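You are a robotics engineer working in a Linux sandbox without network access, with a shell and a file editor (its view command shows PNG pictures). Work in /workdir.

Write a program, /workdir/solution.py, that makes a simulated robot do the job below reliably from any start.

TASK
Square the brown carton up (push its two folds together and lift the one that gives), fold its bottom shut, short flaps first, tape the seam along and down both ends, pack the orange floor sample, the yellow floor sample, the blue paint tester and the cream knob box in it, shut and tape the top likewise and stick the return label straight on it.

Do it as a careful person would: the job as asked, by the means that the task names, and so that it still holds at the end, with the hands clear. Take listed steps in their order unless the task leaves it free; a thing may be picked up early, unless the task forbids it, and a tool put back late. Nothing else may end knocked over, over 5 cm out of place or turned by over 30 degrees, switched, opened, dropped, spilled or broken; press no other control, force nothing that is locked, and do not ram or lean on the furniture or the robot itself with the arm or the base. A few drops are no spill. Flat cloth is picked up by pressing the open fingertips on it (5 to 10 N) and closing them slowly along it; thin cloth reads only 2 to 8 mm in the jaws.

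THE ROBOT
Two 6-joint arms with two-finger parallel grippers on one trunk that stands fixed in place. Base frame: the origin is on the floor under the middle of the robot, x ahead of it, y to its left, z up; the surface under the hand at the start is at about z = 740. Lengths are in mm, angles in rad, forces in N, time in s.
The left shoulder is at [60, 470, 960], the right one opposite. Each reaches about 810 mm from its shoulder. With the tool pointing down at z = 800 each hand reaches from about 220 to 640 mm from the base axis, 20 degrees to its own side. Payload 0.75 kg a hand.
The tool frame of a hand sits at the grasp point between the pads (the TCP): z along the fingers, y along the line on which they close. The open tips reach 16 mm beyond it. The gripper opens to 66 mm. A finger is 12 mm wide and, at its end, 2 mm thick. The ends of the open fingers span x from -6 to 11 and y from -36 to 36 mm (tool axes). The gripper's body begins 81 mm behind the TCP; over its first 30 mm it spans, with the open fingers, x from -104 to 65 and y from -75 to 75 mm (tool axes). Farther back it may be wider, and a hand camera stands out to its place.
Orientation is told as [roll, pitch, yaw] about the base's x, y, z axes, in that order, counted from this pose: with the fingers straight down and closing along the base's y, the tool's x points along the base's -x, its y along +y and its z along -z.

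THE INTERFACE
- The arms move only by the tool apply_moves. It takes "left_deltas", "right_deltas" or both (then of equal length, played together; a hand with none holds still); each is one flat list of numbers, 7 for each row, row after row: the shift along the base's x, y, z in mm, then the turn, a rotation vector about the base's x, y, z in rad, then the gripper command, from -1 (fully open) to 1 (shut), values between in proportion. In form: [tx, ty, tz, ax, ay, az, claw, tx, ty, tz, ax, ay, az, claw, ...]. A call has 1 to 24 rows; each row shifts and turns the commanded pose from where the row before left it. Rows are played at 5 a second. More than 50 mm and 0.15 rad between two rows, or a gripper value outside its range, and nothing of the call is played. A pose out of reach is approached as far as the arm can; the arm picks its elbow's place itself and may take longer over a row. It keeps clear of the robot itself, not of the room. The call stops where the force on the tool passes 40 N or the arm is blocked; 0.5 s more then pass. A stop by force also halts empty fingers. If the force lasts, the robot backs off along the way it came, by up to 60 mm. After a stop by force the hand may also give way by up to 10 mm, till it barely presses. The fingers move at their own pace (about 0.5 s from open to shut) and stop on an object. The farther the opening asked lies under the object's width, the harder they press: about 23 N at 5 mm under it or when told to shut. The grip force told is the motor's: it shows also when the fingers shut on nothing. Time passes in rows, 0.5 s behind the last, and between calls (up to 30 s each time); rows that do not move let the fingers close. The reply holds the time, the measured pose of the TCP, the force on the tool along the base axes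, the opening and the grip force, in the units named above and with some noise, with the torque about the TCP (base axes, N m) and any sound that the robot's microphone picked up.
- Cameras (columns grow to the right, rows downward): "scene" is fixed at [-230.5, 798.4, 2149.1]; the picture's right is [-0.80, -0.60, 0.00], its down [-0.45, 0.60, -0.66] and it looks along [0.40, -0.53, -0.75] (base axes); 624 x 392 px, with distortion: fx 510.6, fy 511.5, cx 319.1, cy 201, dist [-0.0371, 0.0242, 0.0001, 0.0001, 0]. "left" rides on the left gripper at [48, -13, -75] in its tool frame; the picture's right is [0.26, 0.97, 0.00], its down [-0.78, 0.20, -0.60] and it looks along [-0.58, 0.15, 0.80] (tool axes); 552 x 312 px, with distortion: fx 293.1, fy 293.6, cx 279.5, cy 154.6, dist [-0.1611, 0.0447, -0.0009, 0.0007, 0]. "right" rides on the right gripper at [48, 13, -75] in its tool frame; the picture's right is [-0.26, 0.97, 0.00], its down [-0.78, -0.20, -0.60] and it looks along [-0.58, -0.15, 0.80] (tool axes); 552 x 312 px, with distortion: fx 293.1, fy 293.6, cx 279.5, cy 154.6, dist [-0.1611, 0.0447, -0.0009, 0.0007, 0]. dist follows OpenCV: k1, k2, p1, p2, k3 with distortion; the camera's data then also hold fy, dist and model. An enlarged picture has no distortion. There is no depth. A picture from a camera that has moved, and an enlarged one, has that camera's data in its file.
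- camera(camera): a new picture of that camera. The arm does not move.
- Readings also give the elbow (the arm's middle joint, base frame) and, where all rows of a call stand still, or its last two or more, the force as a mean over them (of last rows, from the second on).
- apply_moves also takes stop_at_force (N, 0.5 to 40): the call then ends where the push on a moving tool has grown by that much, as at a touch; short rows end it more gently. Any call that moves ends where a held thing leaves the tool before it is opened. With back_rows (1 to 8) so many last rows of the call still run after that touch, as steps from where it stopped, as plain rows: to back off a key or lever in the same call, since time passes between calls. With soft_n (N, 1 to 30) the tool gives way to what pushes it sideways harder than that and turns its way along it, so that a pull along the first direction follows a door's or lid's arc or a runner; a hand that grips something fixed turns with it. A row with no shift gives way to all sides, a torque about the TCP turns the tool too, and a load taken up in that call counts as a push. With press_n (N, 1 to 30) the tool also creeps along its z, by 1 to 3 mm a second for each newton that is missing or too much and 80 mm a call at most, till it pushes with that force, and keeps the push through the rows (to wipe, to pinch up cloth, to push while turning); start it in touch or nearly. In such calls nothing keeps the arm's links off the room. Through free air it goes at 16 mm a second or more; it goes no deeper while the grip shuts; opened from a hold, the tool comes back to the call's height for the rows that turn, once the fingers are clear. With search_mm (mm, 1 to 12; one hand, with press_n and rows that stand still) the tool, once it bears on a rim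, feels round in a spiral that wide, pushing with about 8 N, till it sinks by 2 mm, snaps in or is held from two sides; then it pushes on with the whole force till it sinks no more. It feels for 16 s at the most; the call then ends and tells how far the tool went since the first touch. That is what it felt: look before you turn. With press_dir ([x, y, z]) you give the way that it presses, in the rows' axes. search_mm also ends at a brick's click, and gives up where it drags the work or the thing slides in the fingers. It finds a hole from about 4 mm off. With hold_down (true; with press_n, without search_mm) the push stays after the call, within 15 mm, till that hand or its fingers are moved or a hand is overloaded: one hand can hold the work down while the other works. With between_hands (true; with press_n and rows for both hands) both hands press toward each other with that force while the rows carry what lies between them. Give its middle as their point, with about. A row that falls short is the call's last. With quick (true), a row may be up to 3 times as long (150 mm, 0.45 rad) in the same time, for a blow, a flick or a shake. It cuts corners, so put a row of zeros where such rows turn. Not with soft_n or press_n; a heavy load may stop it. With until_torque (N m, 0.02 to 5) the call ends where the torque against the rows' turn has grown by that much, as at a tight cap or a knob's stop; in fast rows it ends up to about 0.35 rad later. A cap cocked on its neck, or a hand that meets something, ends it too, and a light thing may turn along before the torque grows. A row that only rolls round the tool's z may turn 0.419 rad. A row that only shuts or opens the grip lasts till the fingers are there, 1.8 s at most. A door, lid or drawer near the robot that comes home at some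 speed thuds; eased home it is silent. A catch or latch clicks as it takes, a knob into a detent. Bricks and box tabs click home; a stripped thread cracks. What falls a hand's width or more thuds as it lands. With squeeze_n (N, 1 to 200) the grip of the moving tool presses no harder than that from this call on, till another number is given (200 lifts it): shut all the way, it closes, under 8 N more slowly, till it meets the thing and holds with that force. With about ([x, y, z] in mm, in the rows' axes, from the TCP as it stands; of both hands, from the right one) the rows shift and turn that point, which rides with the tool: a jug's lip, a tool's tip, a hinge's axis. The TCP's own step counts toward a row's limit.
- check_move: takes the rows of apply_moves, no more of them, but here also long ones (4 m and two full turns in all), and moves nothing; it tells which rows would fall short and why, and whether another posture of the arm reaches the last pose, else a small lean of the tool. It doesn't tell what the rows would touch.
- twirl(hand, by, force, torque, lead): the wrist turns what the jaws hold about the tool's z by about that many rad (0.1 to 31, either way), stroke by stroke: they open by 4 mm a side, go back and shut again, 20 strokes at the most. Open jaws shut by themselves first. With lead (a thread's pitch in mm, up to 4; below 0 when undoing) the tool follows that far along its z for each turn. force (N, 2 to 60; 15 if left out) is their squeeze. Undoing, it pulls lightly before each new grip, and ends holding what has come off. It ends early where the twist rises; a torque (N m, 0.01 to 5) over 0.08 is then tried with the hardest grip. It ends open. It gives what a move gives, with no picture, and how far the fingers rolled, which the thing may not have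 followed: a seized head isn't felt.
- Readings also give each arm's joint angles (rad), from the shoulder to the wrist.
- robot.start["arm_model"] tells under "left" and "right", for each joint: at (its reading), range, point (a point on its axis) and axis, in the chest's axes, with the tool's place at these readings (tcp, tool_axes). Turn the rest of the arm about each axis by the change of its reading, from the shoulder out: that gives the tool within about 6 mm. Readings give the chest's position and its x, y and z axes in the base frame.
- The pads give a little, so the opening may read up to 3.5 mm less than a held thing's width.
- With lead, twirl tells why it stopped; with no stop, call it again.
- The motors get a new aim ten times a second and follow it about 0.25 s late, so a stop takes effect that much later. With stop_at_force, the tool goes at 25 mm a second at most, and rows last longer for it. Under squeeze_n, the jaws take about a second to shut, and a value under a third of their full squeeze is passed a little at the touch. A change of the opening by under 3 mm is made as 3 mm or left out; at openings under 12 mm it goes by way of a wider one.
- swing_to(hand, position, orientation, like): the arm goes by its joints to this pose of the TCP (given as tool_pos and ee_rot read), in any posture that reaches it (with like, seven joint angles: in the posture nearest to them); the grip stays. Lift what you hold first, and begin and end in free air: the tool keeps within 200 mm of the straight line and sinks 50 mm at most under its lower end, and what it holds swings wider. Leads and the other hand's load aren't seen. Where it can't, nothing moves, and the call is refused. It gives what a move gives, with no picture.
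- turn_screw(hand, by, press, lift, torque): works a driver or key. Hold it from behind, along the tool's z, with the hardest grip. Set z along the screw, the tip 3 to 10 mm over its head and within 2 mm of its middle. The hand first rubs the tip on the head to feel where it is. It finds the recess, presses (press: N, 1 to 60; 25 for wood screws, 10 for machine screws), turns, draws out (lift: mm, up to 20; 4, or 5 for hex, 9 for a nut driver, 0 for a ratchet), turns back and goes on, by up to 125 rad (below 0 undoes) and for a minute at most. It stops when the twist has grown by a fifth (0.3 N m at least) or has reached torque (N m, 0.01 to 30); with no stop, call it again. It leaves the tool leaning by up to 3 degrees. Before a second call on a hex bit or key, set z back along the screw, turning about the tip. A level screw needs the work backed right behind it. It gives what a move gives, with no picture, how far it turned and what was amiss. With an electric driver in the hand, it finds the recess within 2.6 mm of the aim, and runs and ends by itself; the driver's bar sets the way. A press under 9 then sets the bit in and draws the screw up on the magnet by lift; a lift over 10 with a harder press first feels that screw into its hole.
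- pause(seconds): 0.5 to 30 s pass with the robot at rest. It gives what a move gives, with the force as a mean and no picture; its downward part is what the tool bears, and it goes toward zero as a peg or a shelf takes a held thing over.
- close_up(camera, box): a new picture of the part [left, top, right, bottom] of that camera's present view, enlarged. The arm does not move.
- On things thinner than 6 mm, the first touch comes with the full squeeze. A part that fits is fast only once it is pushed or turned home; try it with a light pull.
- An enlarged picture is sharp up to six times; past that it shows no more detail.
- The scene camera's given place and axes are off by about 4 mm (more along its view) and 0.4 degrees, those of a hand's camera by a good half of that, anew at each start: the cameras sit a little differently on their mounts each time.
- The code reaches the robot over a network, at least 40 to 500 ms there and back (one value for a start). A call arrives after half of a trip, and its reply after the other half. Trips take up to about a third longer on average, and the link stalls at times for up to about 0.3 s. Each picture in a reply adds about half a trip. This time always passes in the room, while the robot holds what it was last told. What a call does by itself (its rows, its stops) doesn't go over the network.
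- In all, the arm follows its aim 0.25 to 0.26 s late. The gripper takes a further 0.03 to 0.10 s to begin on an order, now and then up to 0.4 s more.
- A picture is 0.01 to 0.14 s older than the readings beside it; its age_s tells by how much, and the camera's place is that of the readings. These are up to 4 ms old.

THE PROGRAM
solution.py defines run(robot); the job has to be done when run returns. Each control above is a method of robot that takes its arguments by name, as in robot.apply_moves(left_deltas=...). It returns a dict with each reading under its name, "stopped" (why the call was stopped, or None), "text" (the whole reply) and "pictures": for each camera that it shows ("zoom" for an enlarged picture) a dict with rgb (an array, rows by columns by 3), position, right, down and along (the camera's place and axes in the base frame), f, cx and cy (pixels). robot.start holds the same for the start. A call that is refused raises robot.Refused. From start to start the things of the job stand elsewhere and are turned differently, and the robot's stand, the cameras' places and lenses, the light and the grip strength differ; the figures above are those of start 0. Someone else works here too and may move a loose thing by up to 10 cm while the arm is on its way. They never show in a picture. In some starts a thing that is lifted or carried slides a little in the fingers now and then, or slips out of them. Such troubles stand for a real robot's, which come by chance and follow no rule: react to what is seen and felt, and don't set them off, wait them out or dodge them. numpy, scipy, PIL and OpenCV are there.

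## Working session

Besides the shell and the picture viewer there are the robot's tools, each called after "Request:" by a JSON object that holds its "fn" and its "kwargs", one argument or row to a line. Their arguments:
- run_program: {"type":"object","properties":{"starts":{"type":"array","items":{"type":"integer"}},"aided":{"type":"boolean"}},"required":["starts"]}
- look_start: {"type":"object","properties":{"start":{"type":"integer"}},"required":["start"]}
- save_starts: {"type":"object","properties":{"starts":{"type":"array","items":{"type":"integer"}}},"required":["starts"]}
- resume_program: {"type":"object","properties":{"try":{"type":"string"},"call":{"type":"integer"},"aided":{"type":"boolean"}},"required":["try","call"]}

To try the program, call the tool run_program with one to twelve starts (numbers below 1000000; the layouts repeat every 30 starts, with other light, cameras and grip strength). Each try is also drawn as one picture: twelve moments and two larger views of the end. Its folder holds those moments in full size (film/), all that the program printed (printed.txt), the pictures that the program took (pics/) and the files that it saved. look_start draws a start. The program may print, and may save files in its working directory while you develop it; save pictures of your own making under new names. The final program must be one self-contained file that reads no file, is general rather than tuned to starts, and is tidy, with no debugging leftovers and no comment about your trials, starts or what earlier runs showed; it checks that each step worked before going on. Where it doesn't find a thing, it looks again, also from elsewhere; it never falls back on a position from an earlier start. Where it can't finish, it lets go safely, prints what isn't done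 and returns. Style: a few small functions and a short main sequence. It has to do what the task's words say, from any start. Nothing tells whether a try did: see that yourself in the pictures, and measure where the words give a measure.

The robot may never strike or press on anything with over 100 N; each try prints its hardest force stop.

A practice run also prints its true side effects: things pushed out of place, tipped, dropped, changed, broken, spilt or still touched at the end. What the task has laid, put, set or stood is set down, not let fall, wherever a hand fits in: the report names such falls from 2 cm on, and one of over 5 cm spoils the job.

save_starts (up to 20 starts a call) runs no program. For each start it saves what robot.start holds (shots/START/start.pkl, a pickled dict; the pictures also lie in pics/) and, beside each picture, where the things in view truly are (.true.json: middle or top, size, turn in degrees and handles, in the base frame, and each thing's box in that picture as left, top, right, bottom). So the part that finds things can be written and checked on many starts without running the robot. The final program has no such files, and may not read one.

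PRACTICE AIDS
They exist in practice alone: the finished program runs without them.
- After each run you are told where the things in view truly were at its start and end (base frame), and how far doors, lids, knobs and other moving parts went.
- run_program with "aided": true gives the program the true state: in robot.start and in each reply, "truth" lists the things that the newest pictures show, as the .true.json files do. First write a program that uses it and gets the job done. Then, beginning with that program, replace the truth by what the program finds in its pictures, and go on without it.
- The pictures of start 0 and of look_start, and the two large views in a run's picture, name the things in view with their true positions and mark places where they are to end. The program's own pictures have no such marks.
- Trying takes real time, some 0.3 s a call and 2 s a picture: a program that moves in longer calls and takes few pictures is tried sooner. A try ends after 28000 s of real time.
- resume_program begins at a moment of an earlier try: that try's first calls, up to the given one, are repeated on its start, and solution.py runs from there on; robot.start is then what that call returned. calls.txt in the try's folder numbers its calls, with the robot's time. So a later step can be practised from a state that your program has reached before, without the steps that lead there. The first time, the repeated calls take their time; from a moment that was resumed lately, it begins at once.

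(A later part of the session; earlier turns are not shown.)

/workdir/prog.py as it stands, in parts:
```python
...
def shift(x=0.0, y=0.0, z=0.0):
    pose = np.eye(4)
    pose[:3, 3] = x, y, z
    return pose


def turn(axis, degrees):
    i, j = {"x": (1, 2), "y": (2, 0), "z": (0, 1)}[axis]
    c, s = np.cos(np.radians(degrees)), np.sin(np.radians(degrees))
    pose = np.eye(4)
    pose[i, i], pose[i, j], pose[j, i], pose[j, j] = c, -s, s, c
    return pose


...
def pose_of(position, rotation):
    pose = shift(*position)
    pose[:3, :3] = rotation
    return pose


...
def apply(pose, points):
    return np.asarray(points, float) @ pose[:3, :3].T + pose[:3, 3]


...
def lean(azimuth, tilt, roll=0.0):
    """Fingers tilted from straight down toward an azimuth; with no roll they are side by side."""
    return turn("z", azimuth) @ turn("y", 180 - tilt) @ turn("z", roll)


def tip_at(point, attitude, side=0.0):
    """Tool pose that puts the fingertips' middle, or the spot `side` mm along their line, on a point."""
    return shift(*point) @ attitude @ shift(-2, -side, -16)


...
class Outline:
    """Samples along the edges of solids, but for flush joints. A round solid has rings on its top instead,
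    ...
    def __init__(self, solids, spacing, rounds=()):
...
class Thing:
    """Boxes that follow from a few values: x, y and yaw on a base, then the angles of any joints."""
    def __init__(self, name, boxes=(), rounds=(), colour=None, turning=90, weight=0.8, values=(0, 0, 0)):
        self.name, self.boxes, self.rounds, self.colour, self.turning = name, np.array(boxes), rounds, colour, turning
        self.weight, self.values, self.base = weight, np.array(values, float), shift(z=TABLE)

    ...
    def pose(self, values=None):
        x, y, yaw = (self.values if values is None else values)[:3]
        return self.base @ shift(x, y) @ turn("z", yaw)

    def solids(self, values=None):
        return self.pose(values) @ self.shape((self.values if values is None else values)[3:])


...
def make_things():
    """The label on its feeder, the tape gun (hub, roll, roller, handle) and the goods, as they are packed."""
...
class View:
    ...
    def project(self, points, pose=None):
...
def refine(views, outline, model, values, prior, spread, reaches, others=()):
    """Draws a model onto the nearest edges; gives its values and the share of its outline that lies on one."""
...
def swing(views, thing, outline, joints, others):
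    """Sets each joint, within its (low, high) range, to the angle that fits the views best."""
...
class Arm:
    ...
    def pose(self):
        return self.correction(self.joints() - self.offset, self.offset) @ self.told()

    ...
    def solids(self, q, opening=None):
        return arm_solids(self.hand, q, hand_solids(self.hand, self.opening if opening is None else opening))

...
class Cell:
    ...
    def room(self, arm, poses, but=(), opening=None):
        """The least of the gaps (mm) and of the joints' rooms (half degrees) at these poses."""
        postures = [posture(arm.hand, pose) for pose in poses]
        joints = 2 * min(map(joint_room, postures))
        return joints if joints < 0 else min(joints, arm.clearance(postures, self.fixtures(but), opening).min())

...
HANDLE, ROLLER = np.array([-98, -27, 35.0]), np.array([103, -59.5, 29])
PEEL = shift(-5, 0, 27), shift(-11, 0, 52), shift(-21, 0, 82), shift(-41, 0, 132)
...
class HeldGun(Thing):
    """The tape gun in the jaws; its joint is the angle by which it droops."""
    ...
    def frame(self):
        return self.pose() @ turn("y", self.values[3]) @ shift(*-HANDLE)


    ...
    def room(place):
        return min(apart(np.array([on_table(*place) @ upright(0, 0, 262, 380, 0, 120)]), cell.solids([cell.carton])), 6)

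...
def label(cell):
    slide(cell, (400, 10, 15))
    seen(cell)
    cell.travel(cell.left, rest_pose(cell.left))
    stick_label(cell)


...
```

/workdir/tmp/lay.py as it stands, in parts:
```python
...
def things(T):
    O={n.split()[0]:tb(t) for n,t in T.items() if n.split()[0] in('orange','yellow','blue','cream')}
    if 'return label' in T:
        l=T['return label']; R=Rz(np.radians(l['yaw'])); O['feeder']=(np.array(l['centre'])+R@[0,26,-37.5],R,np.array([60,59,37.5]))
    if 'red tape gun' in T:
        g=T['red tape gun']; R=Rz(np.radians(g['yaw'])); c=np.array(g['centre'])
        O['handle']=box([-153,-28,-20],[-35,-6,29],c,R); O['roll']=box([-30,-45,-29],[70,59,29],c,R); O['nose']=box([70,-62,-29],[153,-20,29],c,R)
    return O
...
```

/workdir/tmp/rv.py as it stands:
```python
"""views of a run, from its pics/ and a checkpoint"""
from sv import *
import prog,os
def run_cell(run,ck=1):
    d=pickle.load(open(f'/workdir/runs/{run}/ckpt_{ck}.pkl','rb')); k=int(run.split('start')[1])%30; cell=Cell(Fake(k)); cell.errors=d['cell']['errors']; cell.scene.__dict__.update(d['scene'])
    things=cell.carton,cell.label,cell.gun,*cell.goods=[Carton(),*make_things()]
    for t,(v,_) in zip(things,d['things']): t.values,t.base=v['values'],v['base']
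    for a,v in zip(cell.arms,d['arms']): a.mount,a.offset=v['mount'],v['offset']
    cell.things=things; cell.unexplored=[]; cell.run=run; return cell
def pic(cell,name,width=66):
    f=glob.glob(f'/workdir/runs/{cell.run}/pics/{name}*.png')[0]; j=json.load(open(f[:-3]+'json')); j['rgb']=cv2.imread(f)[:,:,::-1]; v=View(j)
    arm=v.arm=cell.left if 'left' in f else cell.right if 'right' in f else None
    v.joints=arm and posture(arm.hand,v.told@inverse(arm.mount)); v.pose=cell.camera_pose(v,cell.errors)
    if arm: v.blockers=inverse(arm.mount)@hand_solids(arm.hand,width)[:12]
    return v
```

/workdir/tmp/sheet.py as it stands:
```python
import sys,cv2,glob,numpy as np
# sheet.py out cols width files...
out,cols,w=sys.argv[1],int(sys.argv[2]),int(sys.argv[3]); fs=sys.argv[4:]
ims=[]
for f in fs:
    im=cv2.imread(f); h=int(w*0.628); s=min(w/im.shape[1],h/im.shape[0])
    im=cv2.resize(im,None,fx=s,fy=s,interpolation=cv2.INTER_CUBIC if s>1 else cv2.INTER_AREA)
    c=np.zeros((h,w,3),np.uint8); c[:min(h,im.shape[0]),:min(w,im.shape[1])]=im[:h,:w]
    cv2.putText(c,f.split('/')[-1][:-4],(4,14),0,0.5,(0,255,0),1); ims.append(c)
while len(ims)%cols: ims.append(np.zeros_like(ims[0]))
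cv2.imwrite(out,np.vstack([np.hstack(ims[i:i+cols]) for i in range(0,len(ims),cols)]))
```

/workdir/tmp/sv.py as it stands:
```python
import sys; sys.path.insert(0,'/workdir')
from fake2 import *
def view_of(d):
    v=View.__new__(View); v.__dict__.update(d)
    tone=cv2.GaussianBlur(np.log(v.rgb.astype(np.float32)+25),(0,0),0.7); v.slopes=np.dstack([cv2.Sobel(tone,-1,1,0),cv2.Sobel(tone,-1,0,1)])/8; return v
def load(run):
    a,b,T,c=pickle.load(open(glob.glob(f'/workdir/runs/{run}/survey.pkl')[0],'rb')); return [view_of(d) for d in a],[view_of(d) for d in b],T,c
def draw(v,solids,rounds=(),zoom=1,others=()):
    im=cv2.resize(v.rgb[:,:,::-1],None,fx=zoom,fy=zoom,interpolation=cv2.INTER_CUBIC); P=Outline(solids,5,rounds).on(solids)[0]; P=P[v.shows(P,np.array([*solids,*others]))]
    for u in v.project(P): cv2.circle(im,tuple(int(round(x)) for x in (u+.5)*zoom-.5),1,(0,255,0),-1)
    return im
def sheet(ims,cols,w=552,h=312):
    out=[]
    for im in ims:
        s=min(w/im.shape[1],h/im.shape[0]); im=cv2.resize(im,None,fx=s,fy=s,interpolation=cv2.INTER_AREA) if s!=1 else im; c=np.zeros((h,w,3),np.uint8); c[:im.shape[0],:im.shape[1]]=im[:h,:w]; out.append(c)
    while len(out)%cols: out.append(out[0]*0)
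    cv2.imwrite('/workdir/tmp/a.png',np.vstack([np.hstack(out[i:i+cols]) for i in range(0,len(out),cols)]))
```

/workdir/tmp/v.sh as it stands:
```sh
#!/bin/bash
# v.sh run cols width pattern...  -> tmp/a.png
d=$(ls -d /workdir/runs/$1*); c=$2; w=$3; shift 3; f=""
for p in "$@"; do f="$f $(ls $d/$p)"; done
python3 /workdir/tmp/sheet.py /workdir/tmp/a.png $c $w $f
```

```bash
cd /workdir; cut -c1-200 runs/079_start9/log.txt | sed 's/  */ /g'; ls runs/079_start9/*.jpg | xargs -n1 basename | tr '\n' ' '; tmp/v.sh 079 4 380 '*.jpg'
```

```text
248/573 is_there tape gun fit 0.89 [ 463. -339. -2.] miss [-2. -1. -1.]
251/582 is_there tape gun fit 0.78 [ 462. -340. -1.] miss [-2. -2. -0.]
256/589 pick_up tape gun l err[ 0. 1. -1.] w65 r err[ 1. -0. -1.] w22
263/604 measure_gun fit 0.73 [-103. -26. 31.] [ -1. -35. 2.]
281/662 ~ heard: snap ['run_tape:1421', 'roll:1401']
286/674 run_tape ([True, True, True, True, True, True, True, True, True, True], [False, False, False, False, False, False, True, False, False, True]) l err[-3. -2. 6.] w0 r err[ 6. 1. -4.] w22 | [ 
293/695 put_gun_back l err[-3. -1. 6.] w0 r err[-0. 0. 1.] w52 | [ 327. -128. 871.] -52.0/90 bbf:90 btf:1 fbf:90 ftf:1 lbf:95 lw:88 rbf:94
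298/710 watch_carton fit 0.76 [393. -79. 38. 91. 89. 95. 55. 96.] | [ 327. -128. 871.] -52.0/90 bbf:90 btf:1 fbf:90 ftf:1 lbf:95 lw:88 rbf:94
299/713 == checkpoint 6 after tape its bottom
311/744 lay_down l err[-2. -5. 3.] w66 r err[-1. 0. -5.] w66 | [457. -37. 905.] -88.0/180 bbf:90 btf:1 fbf:90 ftf:1 lbf:93 lw:88 rbf:93
315/752 watch_carton fit 0.89 [459. -39. 2. 89. 0. 0. 0. 0.] | [457. -37. 905.] -88.0/180 bbf:90 btf:1 fbf:90 ftf:1 lbf:93 lw:88 rbf:93
330/788 stand_up l err[-2. -0. -1.] w45 r err[-2. -1. -4.] w44 | [462. 44. 792.] -91.0/90 bbf:90 fbf:90 ftf:1 lbf:91 ltf:-1 lw:88 rbf:91
334/796 watch_carton fit 0.96 [382. 40. -1. 92. 1. 0. 0. -1.] | [462. 44. 792.] -91.0/90 bbf:90 fbf:90 ftf:1 lbf:91 ltf:-1 lw:88 rbf:91
335/799 == checkpoint 7 after turn it over
338/807 is_there orange sample fit 0.96 [588. 295. 0.] miss [ 3. -3. 0.]
340/810 is_there orange sample fit 0.96 [587. 295. 0.] miss [ 2. -3. 0.]
348/820 pick_up orange sample l err[ 1. -4. -5.] w50 r err[-4. -2. 2.] w44
359/845 stow l err[-3. -2. 22.] w58 r err[-4. -2. 2.] w44 | [458. 44. 792.] -91.0/90 bbf:90 btf:-1 fbf:90 ftf:1 lbf:90 ltf:-1 lw:88 rbf:90
362/853 is_there yellow sample fit 0.98 [610. 369. 0.] miss [ 2. -3. 0.]
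364/856 is_there yellow sample fit 0.39 [610. 369. 0.] miss [ 2. -3. 0.]
366/860 is_there yellow sample fit 0.97 [611. 369. -0.] miss [ 3. -3. -0.]
368/864 is_there yellow sample fit 0.40 [611. 369. -0.] miss [ 3. -3. -0.]
377/876 pick_up yellow sample l err[ 3. -2. -3.] w48 r err[-5. -3. 2.] w44
378/878 !! stopped in row 5 (left hand): the held thing left the tool; the commanded pose is now the measured one ['stow:1317', 'travel:690']
378/878 stow TROUBLE a move was stopped (stopped in row 5 (left hand): the held thing left the tool; the commanded pose is now the measured one)
385/891 let_go
387/896 is_there yellow sample fit 0.97 [606. 382. 9.] miss [ 2. -2. 0.]
389/899 is_there yellow sample fit 0.95 [606. 382. 9.] miss [ 2. -2. 0.]
398/910 pick_up yellow sample l err[ 1. -2. -3.] w48 r err[ 3. 1. -1.] w64
409/936 stow l err[ 1. 3. 10.] w55 r err[ 3. 1. -1.] w64 | [458. 50. 792.] -90.0/90 bbf:90 btf:-1 fbf:90 lbf:90 ltf:-1 lw:88 rbf:90
411/942 is_there knob box fit 0.95 [477. 310. 6.] miss [ 2. -3. -0.]
413/944 is_there knob box fit 0.96 [477. 310. 6.] miss [ 2. -3. -0.]
422/956 pick_up knob box l err[ 4. -4. 4.] w44 r err[ 3. 1. -1.] w64
433/980 stow l err[-1. 2. 7.] w53 r err[ 3. 1. -1.] w64 | [458. 50. 792.] -90.0/90 bbf:90 btf:-1 fbf:90 lbf:90 ltf:-1 lw:88 rbf:90
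435/986 is_there paint tester fit 0.97 [329. 370. 0.] miss [ 2. -2. 0.]
437/988 is_there paint tester fit 0.97 [329. 369. 0.] miss [ 2. -3. 0.]
442/996 pick_up paint tester l err[ 3. -0. -1.] w52 r err[ 3. 1. -1.] w64
453/1019 stow l err[-2. -0. 14.] w62 r err[ 3. 1. -1.] w64 | [458. 50. 792.] -90.0/90 bbf:90 btf:-2 fbf:90 lbf:90 ltf:-1 lw:88 rbf:90
457/1028 watch_carton fit 0.92 [377. 44. 0. 92. 1. 0. 0. -1.] | [458. 50. 792.] -90.0/90 bbf:90 btf:-2 fbf:90 lbf:90 ltf:-1 lw:88 rbf:90
458/1030 == checkpoint 8 after pack it
466/1052 fold_short_flaps l err[ 1. -2. 1.] w66 r err[1. 0. 4.] w66 | [456. 49. 792.] -90.0/90 bbf:90 btf:-1 fbf:90 lbf:90 ltf:95 lw:88 rbf:90 rtf:94
470/1060 watch_carton fit 0.88 [376. 44. -0. 92. 1. 96. 0. 97.] | [456. 49. 792.] -90.0/90 bbf:90 btf:-1 fbf:90 lbf:90 ltf:95 lw:88 rbf:90 rtf:94
489/1107 fold_long_flaps l err[-1. 1. -3.] w65 r err[-0. -3. 2.] w28 | [445. -27. 792.] -51.0/90 bbf:90 btf:90 fbf:90 ftf:90 lbf:90 ltf:95 lw:88 rbf:90 rtf:94
490/1109 == checkpoint 9 after fold its top
492/1113 is_there tape gun fit 0.93 [ 470. -339. -3.] miss [-2. -2. 0.]
495/1122 is_there tape gun fit 0.74 [ 470. -340. -3.] miss [-2. -3. -0.]
502/1131 pick_up tape gun l err[-1. 1. -3.] w65 r err[-1. -1. -3.] w22
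509/1144 measure_gun fit 0.54 [-102. -20. 33.] [ 3. -27. -12.]
524/1193 ~ heard: snap ['run_tape:1418', 'roll:1401']
532/1215 run_tape ([True, True, True, True, True, True, True, True, True, True], [False, False, False, False, False, False, True, False, False, False]) l err[-1. -1. 8.] w0 r err[ 3. -1. -3.] w22 | 
539/1234 put_gun_back l err[-2. 0. 8.] w0 r err[-2. -0. -1.] w52 | [446. -27. 792.] -51.0/90 bbf:90 btf:90 fbf:90 ftf:90 lbf:90 ltf:94 lw:88 rbf:90 rtf:94
543/1244 watch_carton fit 0.82 [385. -83. 39. 92. 73. 96. 78. 97.] | [446. -27. 792.] -51.0/90 bbf:90 btf:90 fbf:90 ftf:90 lbf:90 ltf:94 lw:88 rbf:90 rtf:94
544/1247 == checkpoint 10 after tape its top
554/1267 slide l err[ 4. -1. 2.] w0 r err[-0. -0. -4.] w0 | [476. 29. 792.] -75.0/90 bbf:90 btf:90 fbf:90 ftf:90 lbf:90 ltf:94 lw:88 rbf:90 rtf:94
558/1275 watch_carton fit 0.82 [399. 3. 14. 92. 73. 96. 78. 97.] | [476. 29. 792.] -75.0/90 bbf:90 btf:90 fbf:90 ftf:90 lbf:90 ltf:94 lw:88 rbf:90 rtf:94
561/1283 is_there label fit 0.73 [ 643. -229. 11.] miss [ 1. -2. 0.]
561/1283 search label [ 644. -231. 8.] miss [ 2. -4. -3.]
564/1294 is_there label fit 0.89 [ 643. -229. 11.] miss [ 1. -2. -0.]
568/1300 !! stopped in row 8 (right hand): the force on the tool passed its limit at 46 N (the readings are from after the stop); the commanded pose is now the me ['stick_label:1438', 'settle:649']
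568/1300 stick_label TROUBLE a move was stopped (stopped in row 8 (right hand): the force on the tool passed its limit at 46 N (the readings are from after the stop); the commanded pose is now the mea
568/1300 STOP in label it Trouble('a move was stopped (stopped in row 8 (right hand): the force on the tool passed its limit at 46 N (the readings are from after the stop); the commanded pose is now t
578/1322 let_go
286_run_tape_scene.jpg 293_put_gun_back_scene.jpg 311_lay_down_scene.jpg 330_stand_up_scene.jpg 359_stow_scene.jpg 409_stow_scene.jpg 433_stow_scene.jpg 453_stow_scene.jpg 466_fold_short_flaps_scene.jpg 489_fold_long_flaps_scene.jpg 532_run_tape_scene.jpg 539_put_gun_back_scene.jpg 554_slide_scene.jpg 569_stop_scene.jpg 
```

View /workdir/tmp/a.png

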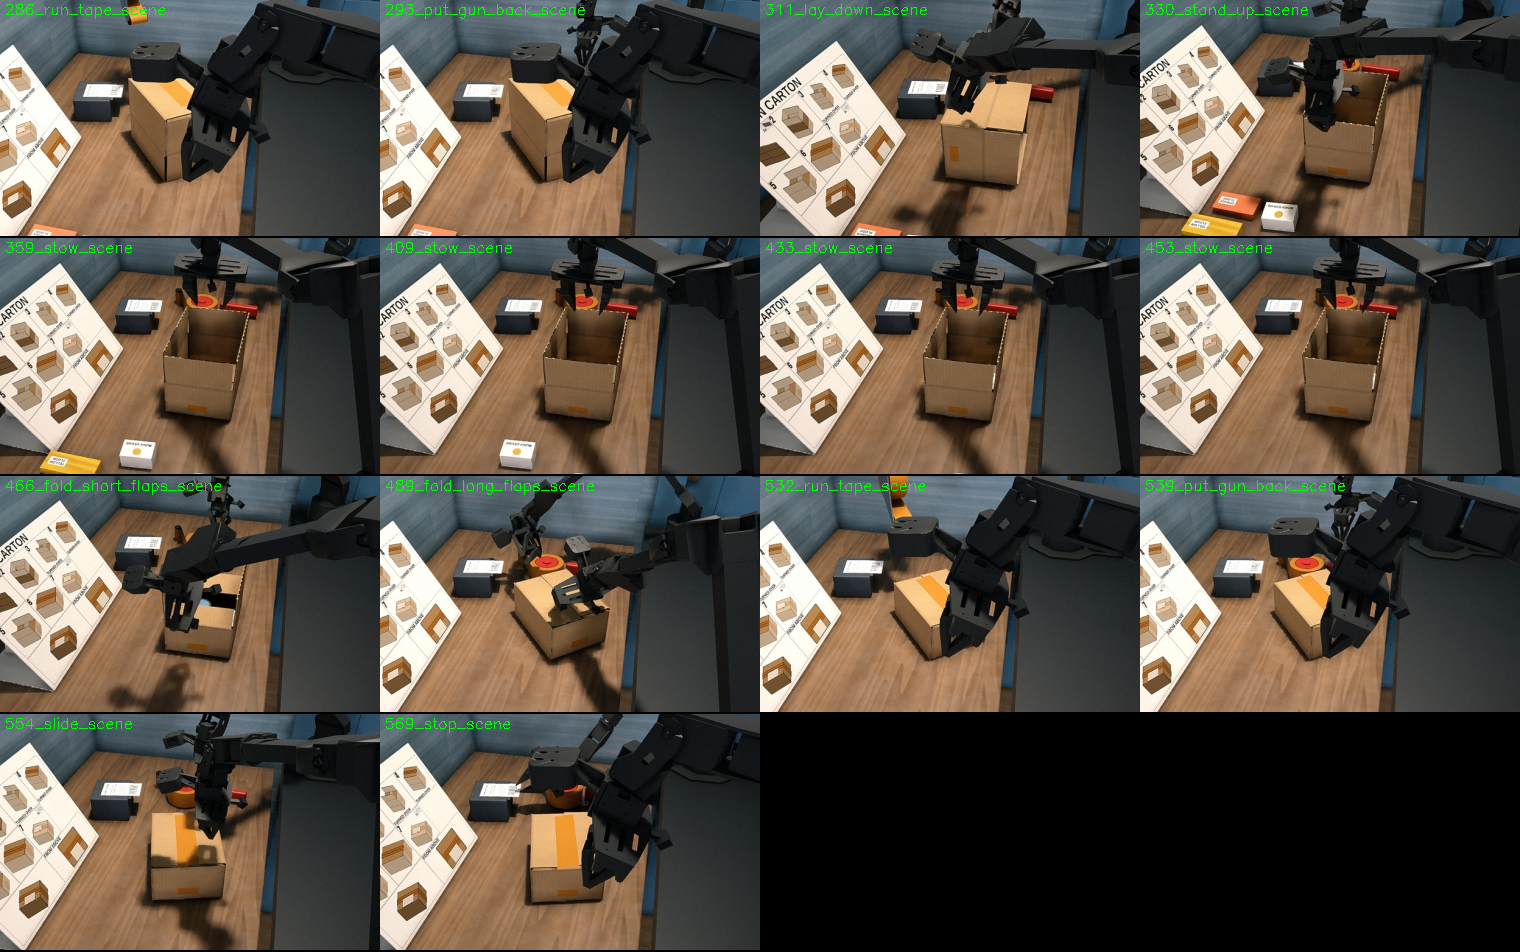

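```bash
cd /workdir; ls runs/00[1-6]*/pics/*zoom.png | head; ls runs/079_start9/pics | tr '\n' ' ' | sed 's/[0-9]*_[a-z]*.json//g'; python3 - <<'E'
import cv2,numpy as np
a=[cv2.imread('/workdir/runs/079_start9/'+n) for n in ('311_lay_down_scene.jpg','554_slide_scene.jpg')]
print(a[0].shape)
E
```

```text
runs/003_start5/pics/001_zoom.png
runs/003_start5/pics/002_zoom.png
runs/003_start5/pics/003_zoom.png
runs/003_start5/pics/004_zoom.png
runs/006_start20/pics/003_zoom.png
runs/006_start20/pics/004_zoom.png
runs/006_start20/pics/005_zoom.png
runs/006_start20/pics/006_zoom.png
 292_right.png  295_right.png  306_zoom.png  307_left.png  308_right.png  333_zoom.png  340_zoom.png  342_left.png  346_right.png  359_zoom.png  361_left.png  364_right.png  379_zoom.png  382_left.png  384_right.png  388_left.png  390_left.png  410_zoom.png  413_left.png  415_left.png  417_left.png  419_left.png  439_left.png  441_left.png  462_zoom.png  464_left.png  466_left.png  487_zoom.png  489_left.png  491_left.png  507_zoom.png  509_left.png  511_right.png  521_zoom.png  523_left.png  525_right.png  545_zoom.png  548_right.png  551_right.png  563_zoom.png  564_left.png  565_right.png  590_zoom.png  597_zoom.png  599_left.png  601_right.png  612_zoom.png  614_left.png  617_right.png  620_right.png  623_right.png  628_zoom.png (388, 624, 3)
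```

```bash
cd /workdir; python3 tmp/sheet.py tmp/a.png 3 520 runs/003_start5/pics/00[1-3]_zoom.png runs/079_start9/pics/{359_zoom,361_left,364_right,342_left,599_left,614_left}.png
```

```text
(no output)
```

View /workdir/tmp/a.png

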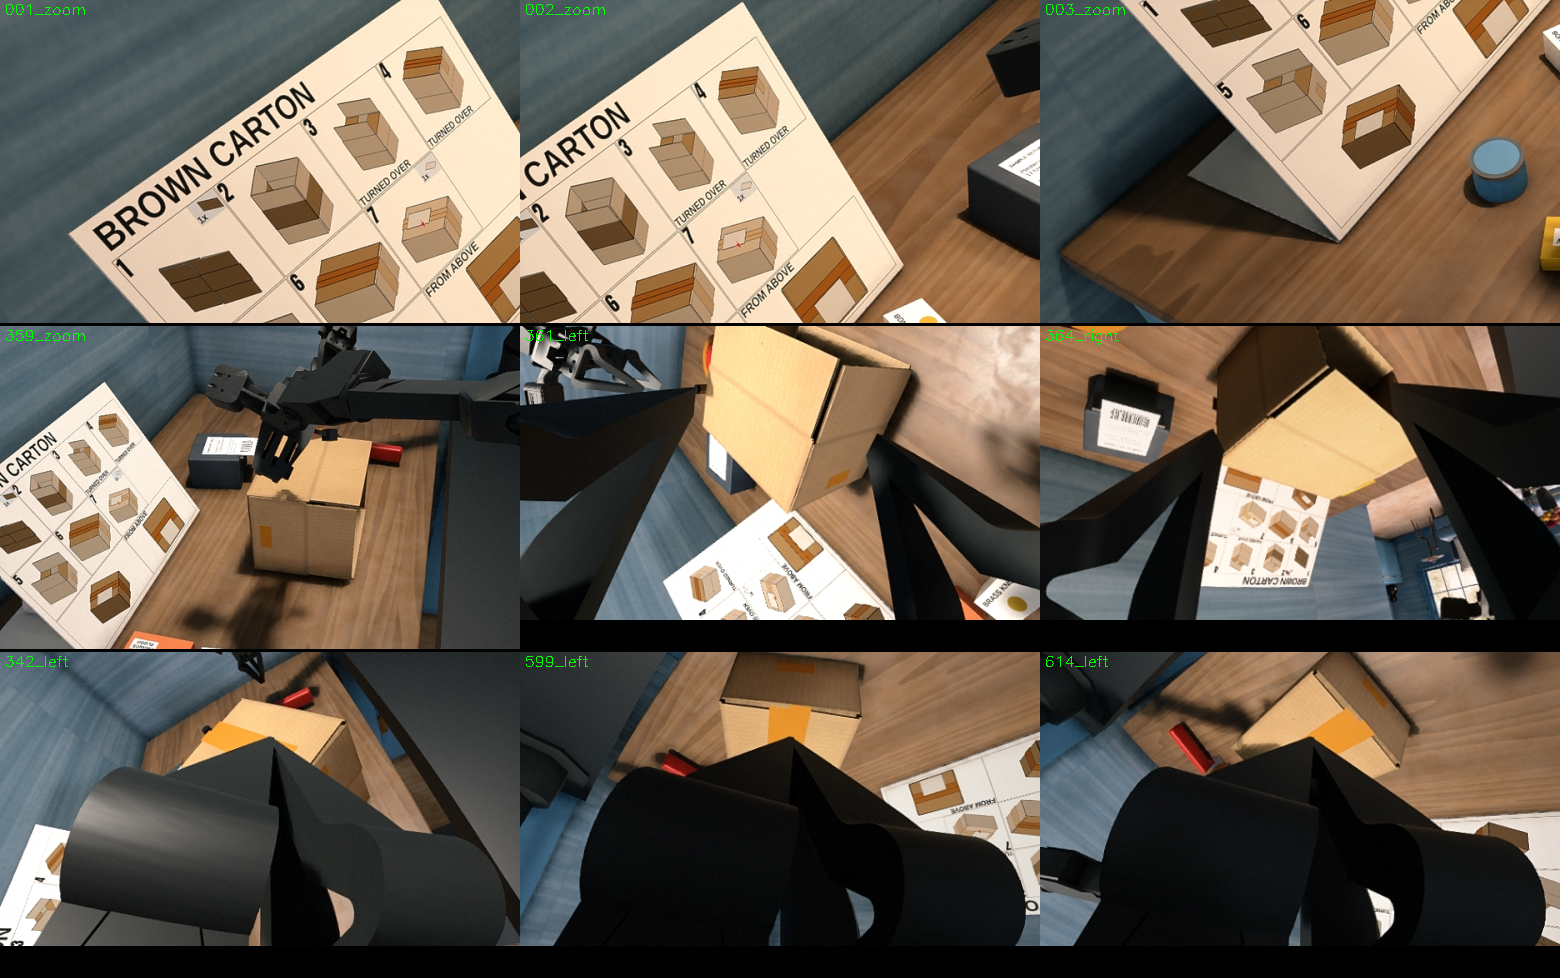

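```bash
cd /workdir; cut -c1-130 runs/061*/printed.txt | tail -32; grep -n "def tape" -A42 steps.py | cut -c1-190 | head -70
```

```text
 gun droop 33 tcp in gun [-68.1 -17.9   4.4] dy -19 roller [ 525.  -292.5  936.2]
(-125, -46, -45) read [   0.2 -122.7  -47.8] F [  4. -10.  -6.] w 21.8  true [   1.5 -129.6  -57.7] beta -41 [342.0, -156.0, 871.0
(-125, 0, -45) read [  -0.  -119.6   -5. ] F [ 1. -5. -8.] w 22.3 heard: rip true [   1.5 -128.9  -18.9] beta -40 [342.0, -156.0, 
(-100, 18.5, -5) read [  -2.5 -105.1   19.5] F [ 5. -4.  7.] w 21.7 heard: rip true [   0.8 -108.2   17.4] beta -4 [342.0, -156.0,
(15, 18.5, 0) read [-2.4 12.7 18.3] F [-4. -3.  2.] w 21.7 heard: rip, rip, rip true [ 0.9  6.  17.6] beta 2 [342.0, -156.0, 871.0
(85, 18.5, 10) read [-3.4 83.9 16.7] F [-4. -4.  1.] w 21.7 heard: rip, rip, rip true [ 2.3 77.5 17.8] beta 12 [341.0, -156.0, 871
hold t284 | l tip [413.3 -20.  924.8] err [1.3 1.8 0.5] F [ 1.  0. 24.] w 0 | [341.0, -157.0, 871.0] -53.0 90  bbf:90 btf:2 fbf:90
(115, 18.5, 20) read [-11.2 130.7   3.1] F [-5. -5. -8.] w 21.7 heard: rip true [ -8.3 125.1   6.5] beta 20 [341.0, -157.0, 871.0]
(140, -5, 45) read [  2.2 138.3  -9.3] F [ 8. 11. -3.] w 21.7  true [  5.5 131.6  -3.6] beta 48 [341.0, -157.0, 871.0] -53.0 90  b
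(125, -5, 48) read [  6.9 114.1  -4.7] F [ 8. 14. -4.] w 22.7 heard: rip true [  4.5 122.4 -12. ] beta 46 [341.0, -157.0, 871.0] -
(125, -48, 55) read [  4.  110.5 -44.3] F [-3. -2. -3.] w 23.2 heard: rip true [  2.2 122.8 -56.1] beta 51 [341.0, -157.0, 871.0] 
(125, -50, 35) read [  5.1 113.  -45.9] F [ 6. 12. -0.] w 23.2  true [  0.8 128.  -52.5] beta 33 None None None  bbf:90 btf:2 fbf:
(127, -50, 20) read [  6.5 123.6 -40.6] F [ 6. 11.  2.] w 23.2  true [ -1.  141.2 -43.4] beta 16 None None None  bbf:90 btf:2 fbf:
(132, -50, 5) read [  8.8 131.8 -32.8] F [3. 9. 6.] w 23.3  true [  0.9 150.7 -29.6] beta -0 None None None  bbf:90 btf:2 fbf:90  
(135, -60, 5) read [  8.2 143.1 -38.1] F [ 3.  7. 14.] w 23.3  true [ -2.8 162.9 -33.9] beta -1 None None None  bbf:90 btf:2 fbf:9
(170, -50, 15) read [  0.4 165.5 -49.2] F [-5. -6. -6.] w 22.3  true [  0.1 170.  -48.9] beta 14 None None None  bbf:90 btf:2 fbf:
(200, 30, 15) read [  3.  195.7  29. ] F [-7. -7. -8.] w 22.2 heard: snap true [  2.8 199.6  29.1] beta 14 None None None  bbf:90 
113:def tape(a,B,H):
114-    L,R=HANDS; run=runner(a,B,H)
115-    a.settle(R,gun_at(B,-155,-46,-45)@H)
116-    run((-125,-46,-45,0,0),(-125,-46,-45,8,0),wait=3)
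117-    run((-125,0,-45,7,0)); run((-125,14,-45,3,1),(-121,28,-35,0,2),(-100,32,-10,0,1),(-100,18.5,-5,0,-7))
118-    run((15,18.5,0,1,-7))
119-    hold=B@tip_at([55,65,6.5],lean(-150,42))
120-    a.go(L,shift(z=25)@a.goal[L],push=[0,0,0],step=8); a.opening[L]=0; a.go(L,B@tip_at([75,115,50],lean(-150,42)))
121-    run((85,18.5,10,1,-7)); a.go(L,shift(z=25)@hold); a.go(L,hold,push=[0,0,-12],step=5,free=False); a.show('hold',L)
122-    run((115,18.5,20,2,-5)); run((135,18,35,2,-1),(145,10,45,1,0),(140,-5,45,0,0)); run((125,-5,48,-7,0)); run((125,-48,55,-7,-1))
123-    return run
124-def put_gun(a,G):
125-    R='right'; H=a.mem['H']; droop=np.degrees(np.arctan2(H[0,2],-H[2,2]))
126-    P=next(p for k in(0,3,-3,6,-6,9,-9,12,-12,15,-15) for p in [G@shift(*H[:3,3])@lean(k,0,180)] if abs(postures(R,p)[0][5])<165)
127-    a.travel({R:[shift(z=370)@P]},step=20); r=153-H[0,3]; d=-P[:3,0]*-1
128-    a.go(R,*[shift(*(d*r*(1-np.cos(t))))@shift(z=r*np.sin(t))@P for t in np.radians([droop+8,droop])],step=20)
129-    a.load[R]=(0,np.zeros(3))
130-    a.go(R,*[shift(*(d*r*(1-np.cos(t))))@shift(z=r*np.sin(t))@P for t in np.radians([25,15,8,0])],step=10,free=False); a.show('gun down',R)
131-    a.grip(R,50); a.go(R,shift(z=120)@P); a.cam('right'); print(a.T['red tape gun'])
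132-def look(a,h,target,att,dist=230):
133-    p,Rc=lib.CAM[h]; d=lib.unit(Rc@[0,-0.25,1]); T=att.copy(); T[:3,3]=np.array(target)-att[:3,:3]@(p+dist*d); return T
134-def lay_down(a,B,end):
135-    """B: standing frame; end: centre frame when lying"""
136-    C0=B@shift(z=-47); d=end[:3,3]-C0[:3,3]; yaw0=np.degrees(np.arctan2(C0[1,0],C0[0,0])); yaw1=np.degrees(np.arctan2(end[1,0],end[0,0]))
137-    def Cs(s):
138-        t=np.pi/2*s; p=C0[:3,3]+s*d; p[2]=740+83*np.sin(t)+131*np.cos(t)+(0 if s in(0,1) else 8)
139-        return shift(*p)@turn('z',yaw0+s*(yaw1-yaw0))@turn('y',90*s)
140-    def H(h,s,off=0,back=0): return Cs(s)@shift(-60,SG[h]*(113+off),-12)@turn('y',np.interp(s,(0,0.35),(-50,-25))-90*s)@shift(z=back)@tip_at([0,0,0],lean(-90*SG[h],42,-90*SG[h]),SG[h]*33
141-    S=np.linspace(0,1,10); a.opening={h:66 for h in HANDS}
142-    a.travel({h:[H(h,0,20,90)] for h in HANDS}); a.move({h:[H(h,0,14,30),H(h,0,14)] for h in HANDS}); a.show('near',*HANDS)
143-    def F(h,s): return Cs(s)[:3,:3]@[0,-SG[h]*7,0]
144-    for h in HANDS: a.contact[h]=np.array([2,SG[h]*33,16.])
145-    a.move({h:[H(h,0)] for h in HANDS},step=4,free=False); a.move({h:[H(h,0)] for h in HANDS},push={h:F(h,0) for h in HANDS},free=False,wait=2)
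146-    for part in (S[:1],S[1:4],S[4:7],S[7:]):
147-        a.move({h:[H(h,s) for s in part] for h in HANDS},push={h:[F(h,s) for s in part] for h in HANDS},step=10,free=False); a.show(part[-1],*HANDS); a.cam('scene')
148-    a.move({h:[shift(z=-5)@H(h,1)] for h in HANDS},step=3,free=False)
149-    a.move({h:[H(h,1,5),H(h,1,20),shift(z=90)@H(h,1,20)] for h in HANDS},push={h:[0,0,0] for h in HANDS},step=15); a.show('free',*HANDS)
150-    for h in HANDS: a.contact[h]=np.array([2,0,16.])
151-def lying(a,flipped):
152-    a.cam('scene'); c=a.T['brown carton']; return shift(*c['centre'][:2],823)@turn('z',(c['yaw']+180)%180-90)
153-SIZE={'orange floor sample':(100,50,20),'yellow floor sample':(120,48,20),'blue paint tester':(54,54,41),'cream knob box':(70,45,38)}
154-def pick(a,h,name,squeeze=10):
155-    t=a.T[name]; l,w,hh=SIZE[name]; I=shift(*t['centre'][:2],740)@turn('z',t['yaw'])
```

```bash
cd /workdir; grep -n "def runner" -B14 -A12 steps.py | cut -c1-260; python3 - <<'E'
import pickle
v,T,m=pickle.load(open('/workdir/runs/079_start9/263_HeldGun.pkl','rb')); print(T['red tape gun']); print(m['before'],m['values'])
E
ls runs/079_start9/*.pkl | xargs -n1 basename | tr '\n' ' '
```

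```text
94-        p,n=track(s); t=np.array([n[1],-n[0]]); F=st['pull']*t-press(s)*n
95-        a.go(R,gun_at(B,*p,beta(s),st['x'])@H,push=B[:3,:3]@[0,*F],step=5,free=False)
96-        m=apply(inverse(B)@a.pose(R)@inverse(H),ROLLER); sm,off=along(m[1:])
97-        st['pull']=np.clip(st['pull']+0.2*(s-sm),-2,12); st['x']=np.clip(st['x']-0.4*m[0],-20,20)
98-        print('s %.0f at %.0f off %.0f x %.0f pull %.1f'%(s,sm,off,m[0],st['pull']),'F',(B[:3,:3].T@a.reading['right_force']).round(),'w',a.width(R),a.st().replace('lbf:93','').replace('rbf:93',''),heard(a))
99-def true_roller(a,B,H):
100-    for c in('right','scene','left'):
101-        a.T.pop('red tape gun',0); a.cam(c)
102-        if 'red tape gun' in a.T: break
103-    g=a.T['red tape gun']; c=np.array(g['centre']); d=c-g['handles'][0]; d/=np.linalg.norm(d); z=(a.pose('right')@inverse(H))[:3,2]; z=z-d*(z@d); z/=np.linalg.norm(z)
104-    G=pose_of(c,np.column_stack([d,np.cross(z,d),z]))@turn('z',-10.45); G=inverse(B)@G
105-    return 'true %s beta %.0f'%(apply(G,ROLLER),np.degrees(np.arctan2(-G[1,0],-G[2,0])))
106-def tell(a,B,H,tag):
107-    print(tag,'read',apply(inverse(B)@a.pose('right')@inverse(H),ROLLER),'F',(B[:3,:3].T@a.reading['right_force']).round(),'w',a.width('right'),heard(a),true_roller(a,B,H),a.st().replace('lbf:93','').replace('rbf:93',''))
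108:def runner(a,B,H):
109-    R='right'; a.contact[R]=apply(inverse(H),ROLLER)
110-    def run(*rows,**k):
111-        a.go(R,*[gun_at(B,y,z,b)@H for y,z,b,_,_ in rows],push=[B[:3,:3]@[0,fy,fz] for *_,fy,fz in rows],step=6,free=False,**k); tell(a,B,H,rows[-1][:3])
112-    return run
113-def tape(a,B,H):
114-    L,R=HANDS; run=runner(a,B,H)
115-    a.settle(R,gun_at(B,-155,-46,-45)@H)
116-    run((-125,-46,-45,0,0),(-125,-46,-45,8,0),wait=3)
117-    run((-125,0,-45,7,0)); run((-125,14,-45,3,1),(-121,28,-35,0,2),(-100,32,-10,0,1),(-100,18.5,-5,0,-7))
118-    run((15,18.5,0,1,-7))
119-    hold=B@tip_at([55,65,6.5],lean(-150,42))
120-    a.go(L,shift(z=25)@a.goal[L],push=[0,0,0],step=8); a.opening[L]=0; a.go(L,B@tip_at([75,115,50],lean(-150,42)))
{'name': 'red tape gun', 'centre': [555.0, -290.0, 1061.0], 'size': [307.0, 125.0, 58.0], 'yaw': -172.0, 'tilt': 89, 'foot_top_z': [906.0, 1215.0], 'handles': [[546.0, -277.0, 1154.0]]}
[ 0.  0.  0. 33.] [ 6.6201116  -1.40631693 -2.30902424 34.88267296]
263_HeldGun.pkl 298_Carton.pkl 315_Carton.pkl 334_Carton.pkl 457_Carton.pkl 470_Carton.pkl 509_HeldGun.pkl 543_Carton.pkl 558_Carton.pkl ckpt_10.pkl ckpt_6.pkl ckpt_7.pkl ckpt_8.pkl ckpt_9.pkl 
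```

```bash
cd /workdir/tmp; cat > t22.py <<'E'
from rv import *
def true_gun(T,z):
    g=T['red tape gun']; c=np.array(g['centre']); d=c-g['handles'][0]; d/=np.linalg.norm(d); z=z-d*(z@d); z/=np.linalg.norm(z)
    return pose_of(c,np.column_stack([d,np.cross(z,d),z]))@turn('z',-10.3)@shift(38,10,-29)
def held_of(f):
    v,T,m=pickle.load(open(f,'rb')); views=[view_of(d) for d in v]; g=make_things()[1]
    h=HeldGun.__new__(HeldGun); Thing.__init__(h,'tape gun',g.boxes,g.rounds,values=m['values']); h.base=m['base']; return views,T,m,h
if __name__=='__main__':
    ims=[]
    for f in sys.argv[1:]:
        views,T,m,h=held_of(f); G=true_gun(T,h.frame()[:3,2]); print(m['fit'],h.values,apply(h.frame(),ROLLER)-apply(G,ROLLER))
        ims+=[draw(v,h.solids(),h.rounds) for v in views]
    sheet(ims,3,500,310)
E
python3 t22.py ../runs/079_start9/*HeldGun.pkl
```

```text
0.7254901960784313 [ 6.6 -1.4 -2.3 34.9] [-5.7  4.2  4.2]
0.5428571428571428 [ 5.8 -5.9 12.5 27.1] [ 17.8 -27.9  -0.8]
```

View /workdir/tmp/a.png

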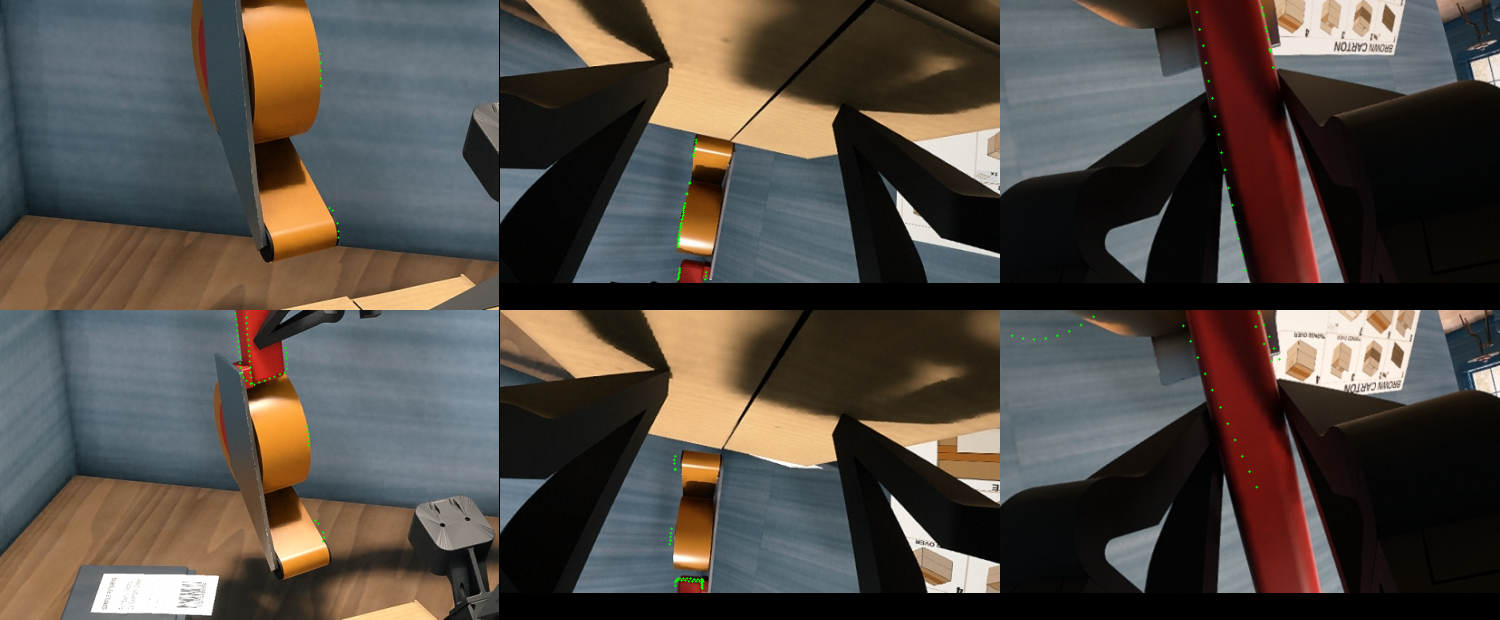

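```bash
cd /workdir/tmp; cat > t23.py <<'E'
from t22 import *
ims=[]
for f in sys.argv[1:]:
  for use in ([0,1,2],[1],[1,2],[0]):
    views,T,m,h=held_of(f); h.values=np.array([0,0,0,33.]); views=[views[k] for k in use]; h.boxes=h.boxes[1:]
    o=Outline(h.solids(),5); swing(views,h,o,{3:(12,60)},m['others']); a=h.values[3]
    poses=[v.pose for v in views]
    h.values,fit=refine(views,o,lambda x:(poses,h.solids(x)),h.values,h.values,[2,0,0,5],(8,5,3,2),m['others'])
    G=true_gun(T,h.frame()[:3,2]); e=apply(h.frame(),ROLLER)-apply(G,ROLLER); print(use,a,'%.2f'%fit,h.values,turn('z',-39)[:3,:3]@e)
    if len(use)==3: ims+=[draw(v,h.solids()) for v in views]
sheet(ims,3,500,310)
E
python3 t23.py ../runs/079_start9/*HeldGun.pkl
```

```text
[0, 1, 2] 33.0 0.53 [ 0.6  0.   0.  33.3] [-2.7 -1.1  7.8]
[1] 33.0 0.74 [-1.   0.   0.  32.8] [-3.4 -1.1  9.1]
[1, 2] 33.0 0.64 [ 0.4  0.   0.  33.2] [-2.8 -1.1  8. ]
[0] 33.0 0.36 [ 1.2  0.   0.  33.4] [-2.5 -1.1  7.3]
[0, 1, 2] 30.0 0.55 [ 0.3  0.   0.  29.3] [ 0.9 -0.3  6.6]
[1] 30.0 0.78 [ 2.1  0.   0.  29.4] [ 0.3 -0.3  5.1]
[1, 2] 30.0 0.74 [ 0.7  0.   0.  29.2] [ 0.3 -0.3  6.3]
[0] 30.0 0.43 [-0.4  0.   0.  29.3] [ 1.3 -0.3  7.2]
```

View /workdir/tmp/a.png

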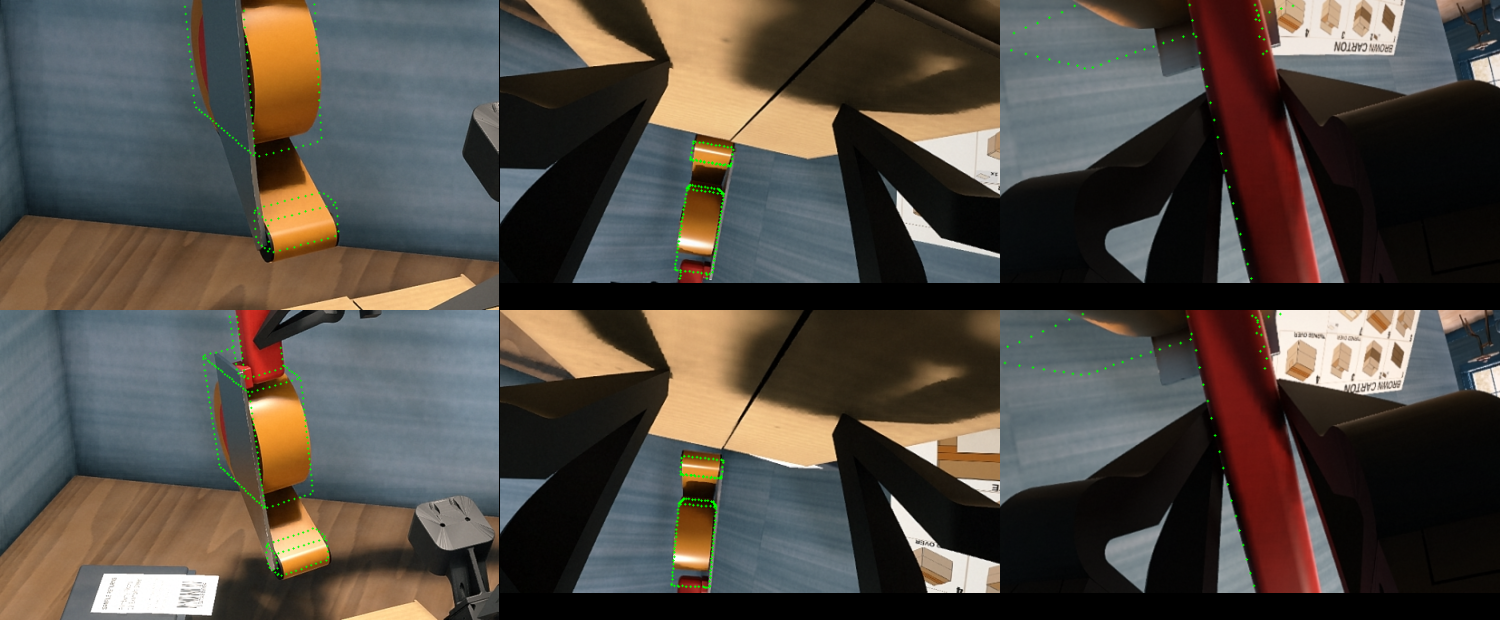

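```bash
cd /workdir/tmp; python3 - <<'E'
from rv import *
import shutil
shutil.copy('/workdir/runs/078_start9/ckpt_1.pkl','/workdir/runs/079_start9/ckpt_1.pkl')
cell=run_cell('079_start9',10); cell.things=cell.things[:3]; cell.carton.pitch,cell.carton.sealed=90,True; cell.carton.values[:3]=399,3,14; cell.wall=-620; R=cell.right; R.opening=22
for az in (0,-8,8,-16,16):
    print(az,[(t,round(cell.room(R,[cell.label.pose()@tip_at([-46,0,73],lean(az,t,90))],[cell.label],22)),round(cell.room(R,[cell.label.pose()@tip_at([-46,0,73],lean(az,t,90))],[],22)),round(min(cell.room(R,[cell.label.pose()@p@tip_at([-46,0,73],lean(az,t,90))]) for p in PEEL))) for t in (68,60,52)])
v=pic(cell,'628_zoom'); w=pic(cell,'623_right'); u=pic(cell,'620_right')
S=np.r_[cell.gun.solids(),cell.label.solids()]
a=draw(v,S,cell.gun.rounds,3); p=(v.project(np.array([[560,-270,800.]]))[0]*3).astype(int)
sheet([a[p[1]-190:p[1]+190,p[0]-300:p[0]+300],draw(u,S,cell.gun.rounds),draw(w,S,cell.gun.rounds)],3,520,330)
E
```

```text
0 [(68, -12, -12, 8), (60, 3, 3, 11), (52, 20, 6, -7)]
-8 [(68, 2, 2, 8), (60, 6, 6, 10), (52, 24, 4, -14)]
8 [(68, -6, -6, -5), (60, -1, -1, 3), (52, 16, 4, 2)]
-16 [(68, 20, 7, 7), (60, 21, 5, 9), (52, 29, 3, -25)]
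16 [(68, -5, -5, -4), (60, 1, 1, 3), (52, 16, 4, 1)]
```

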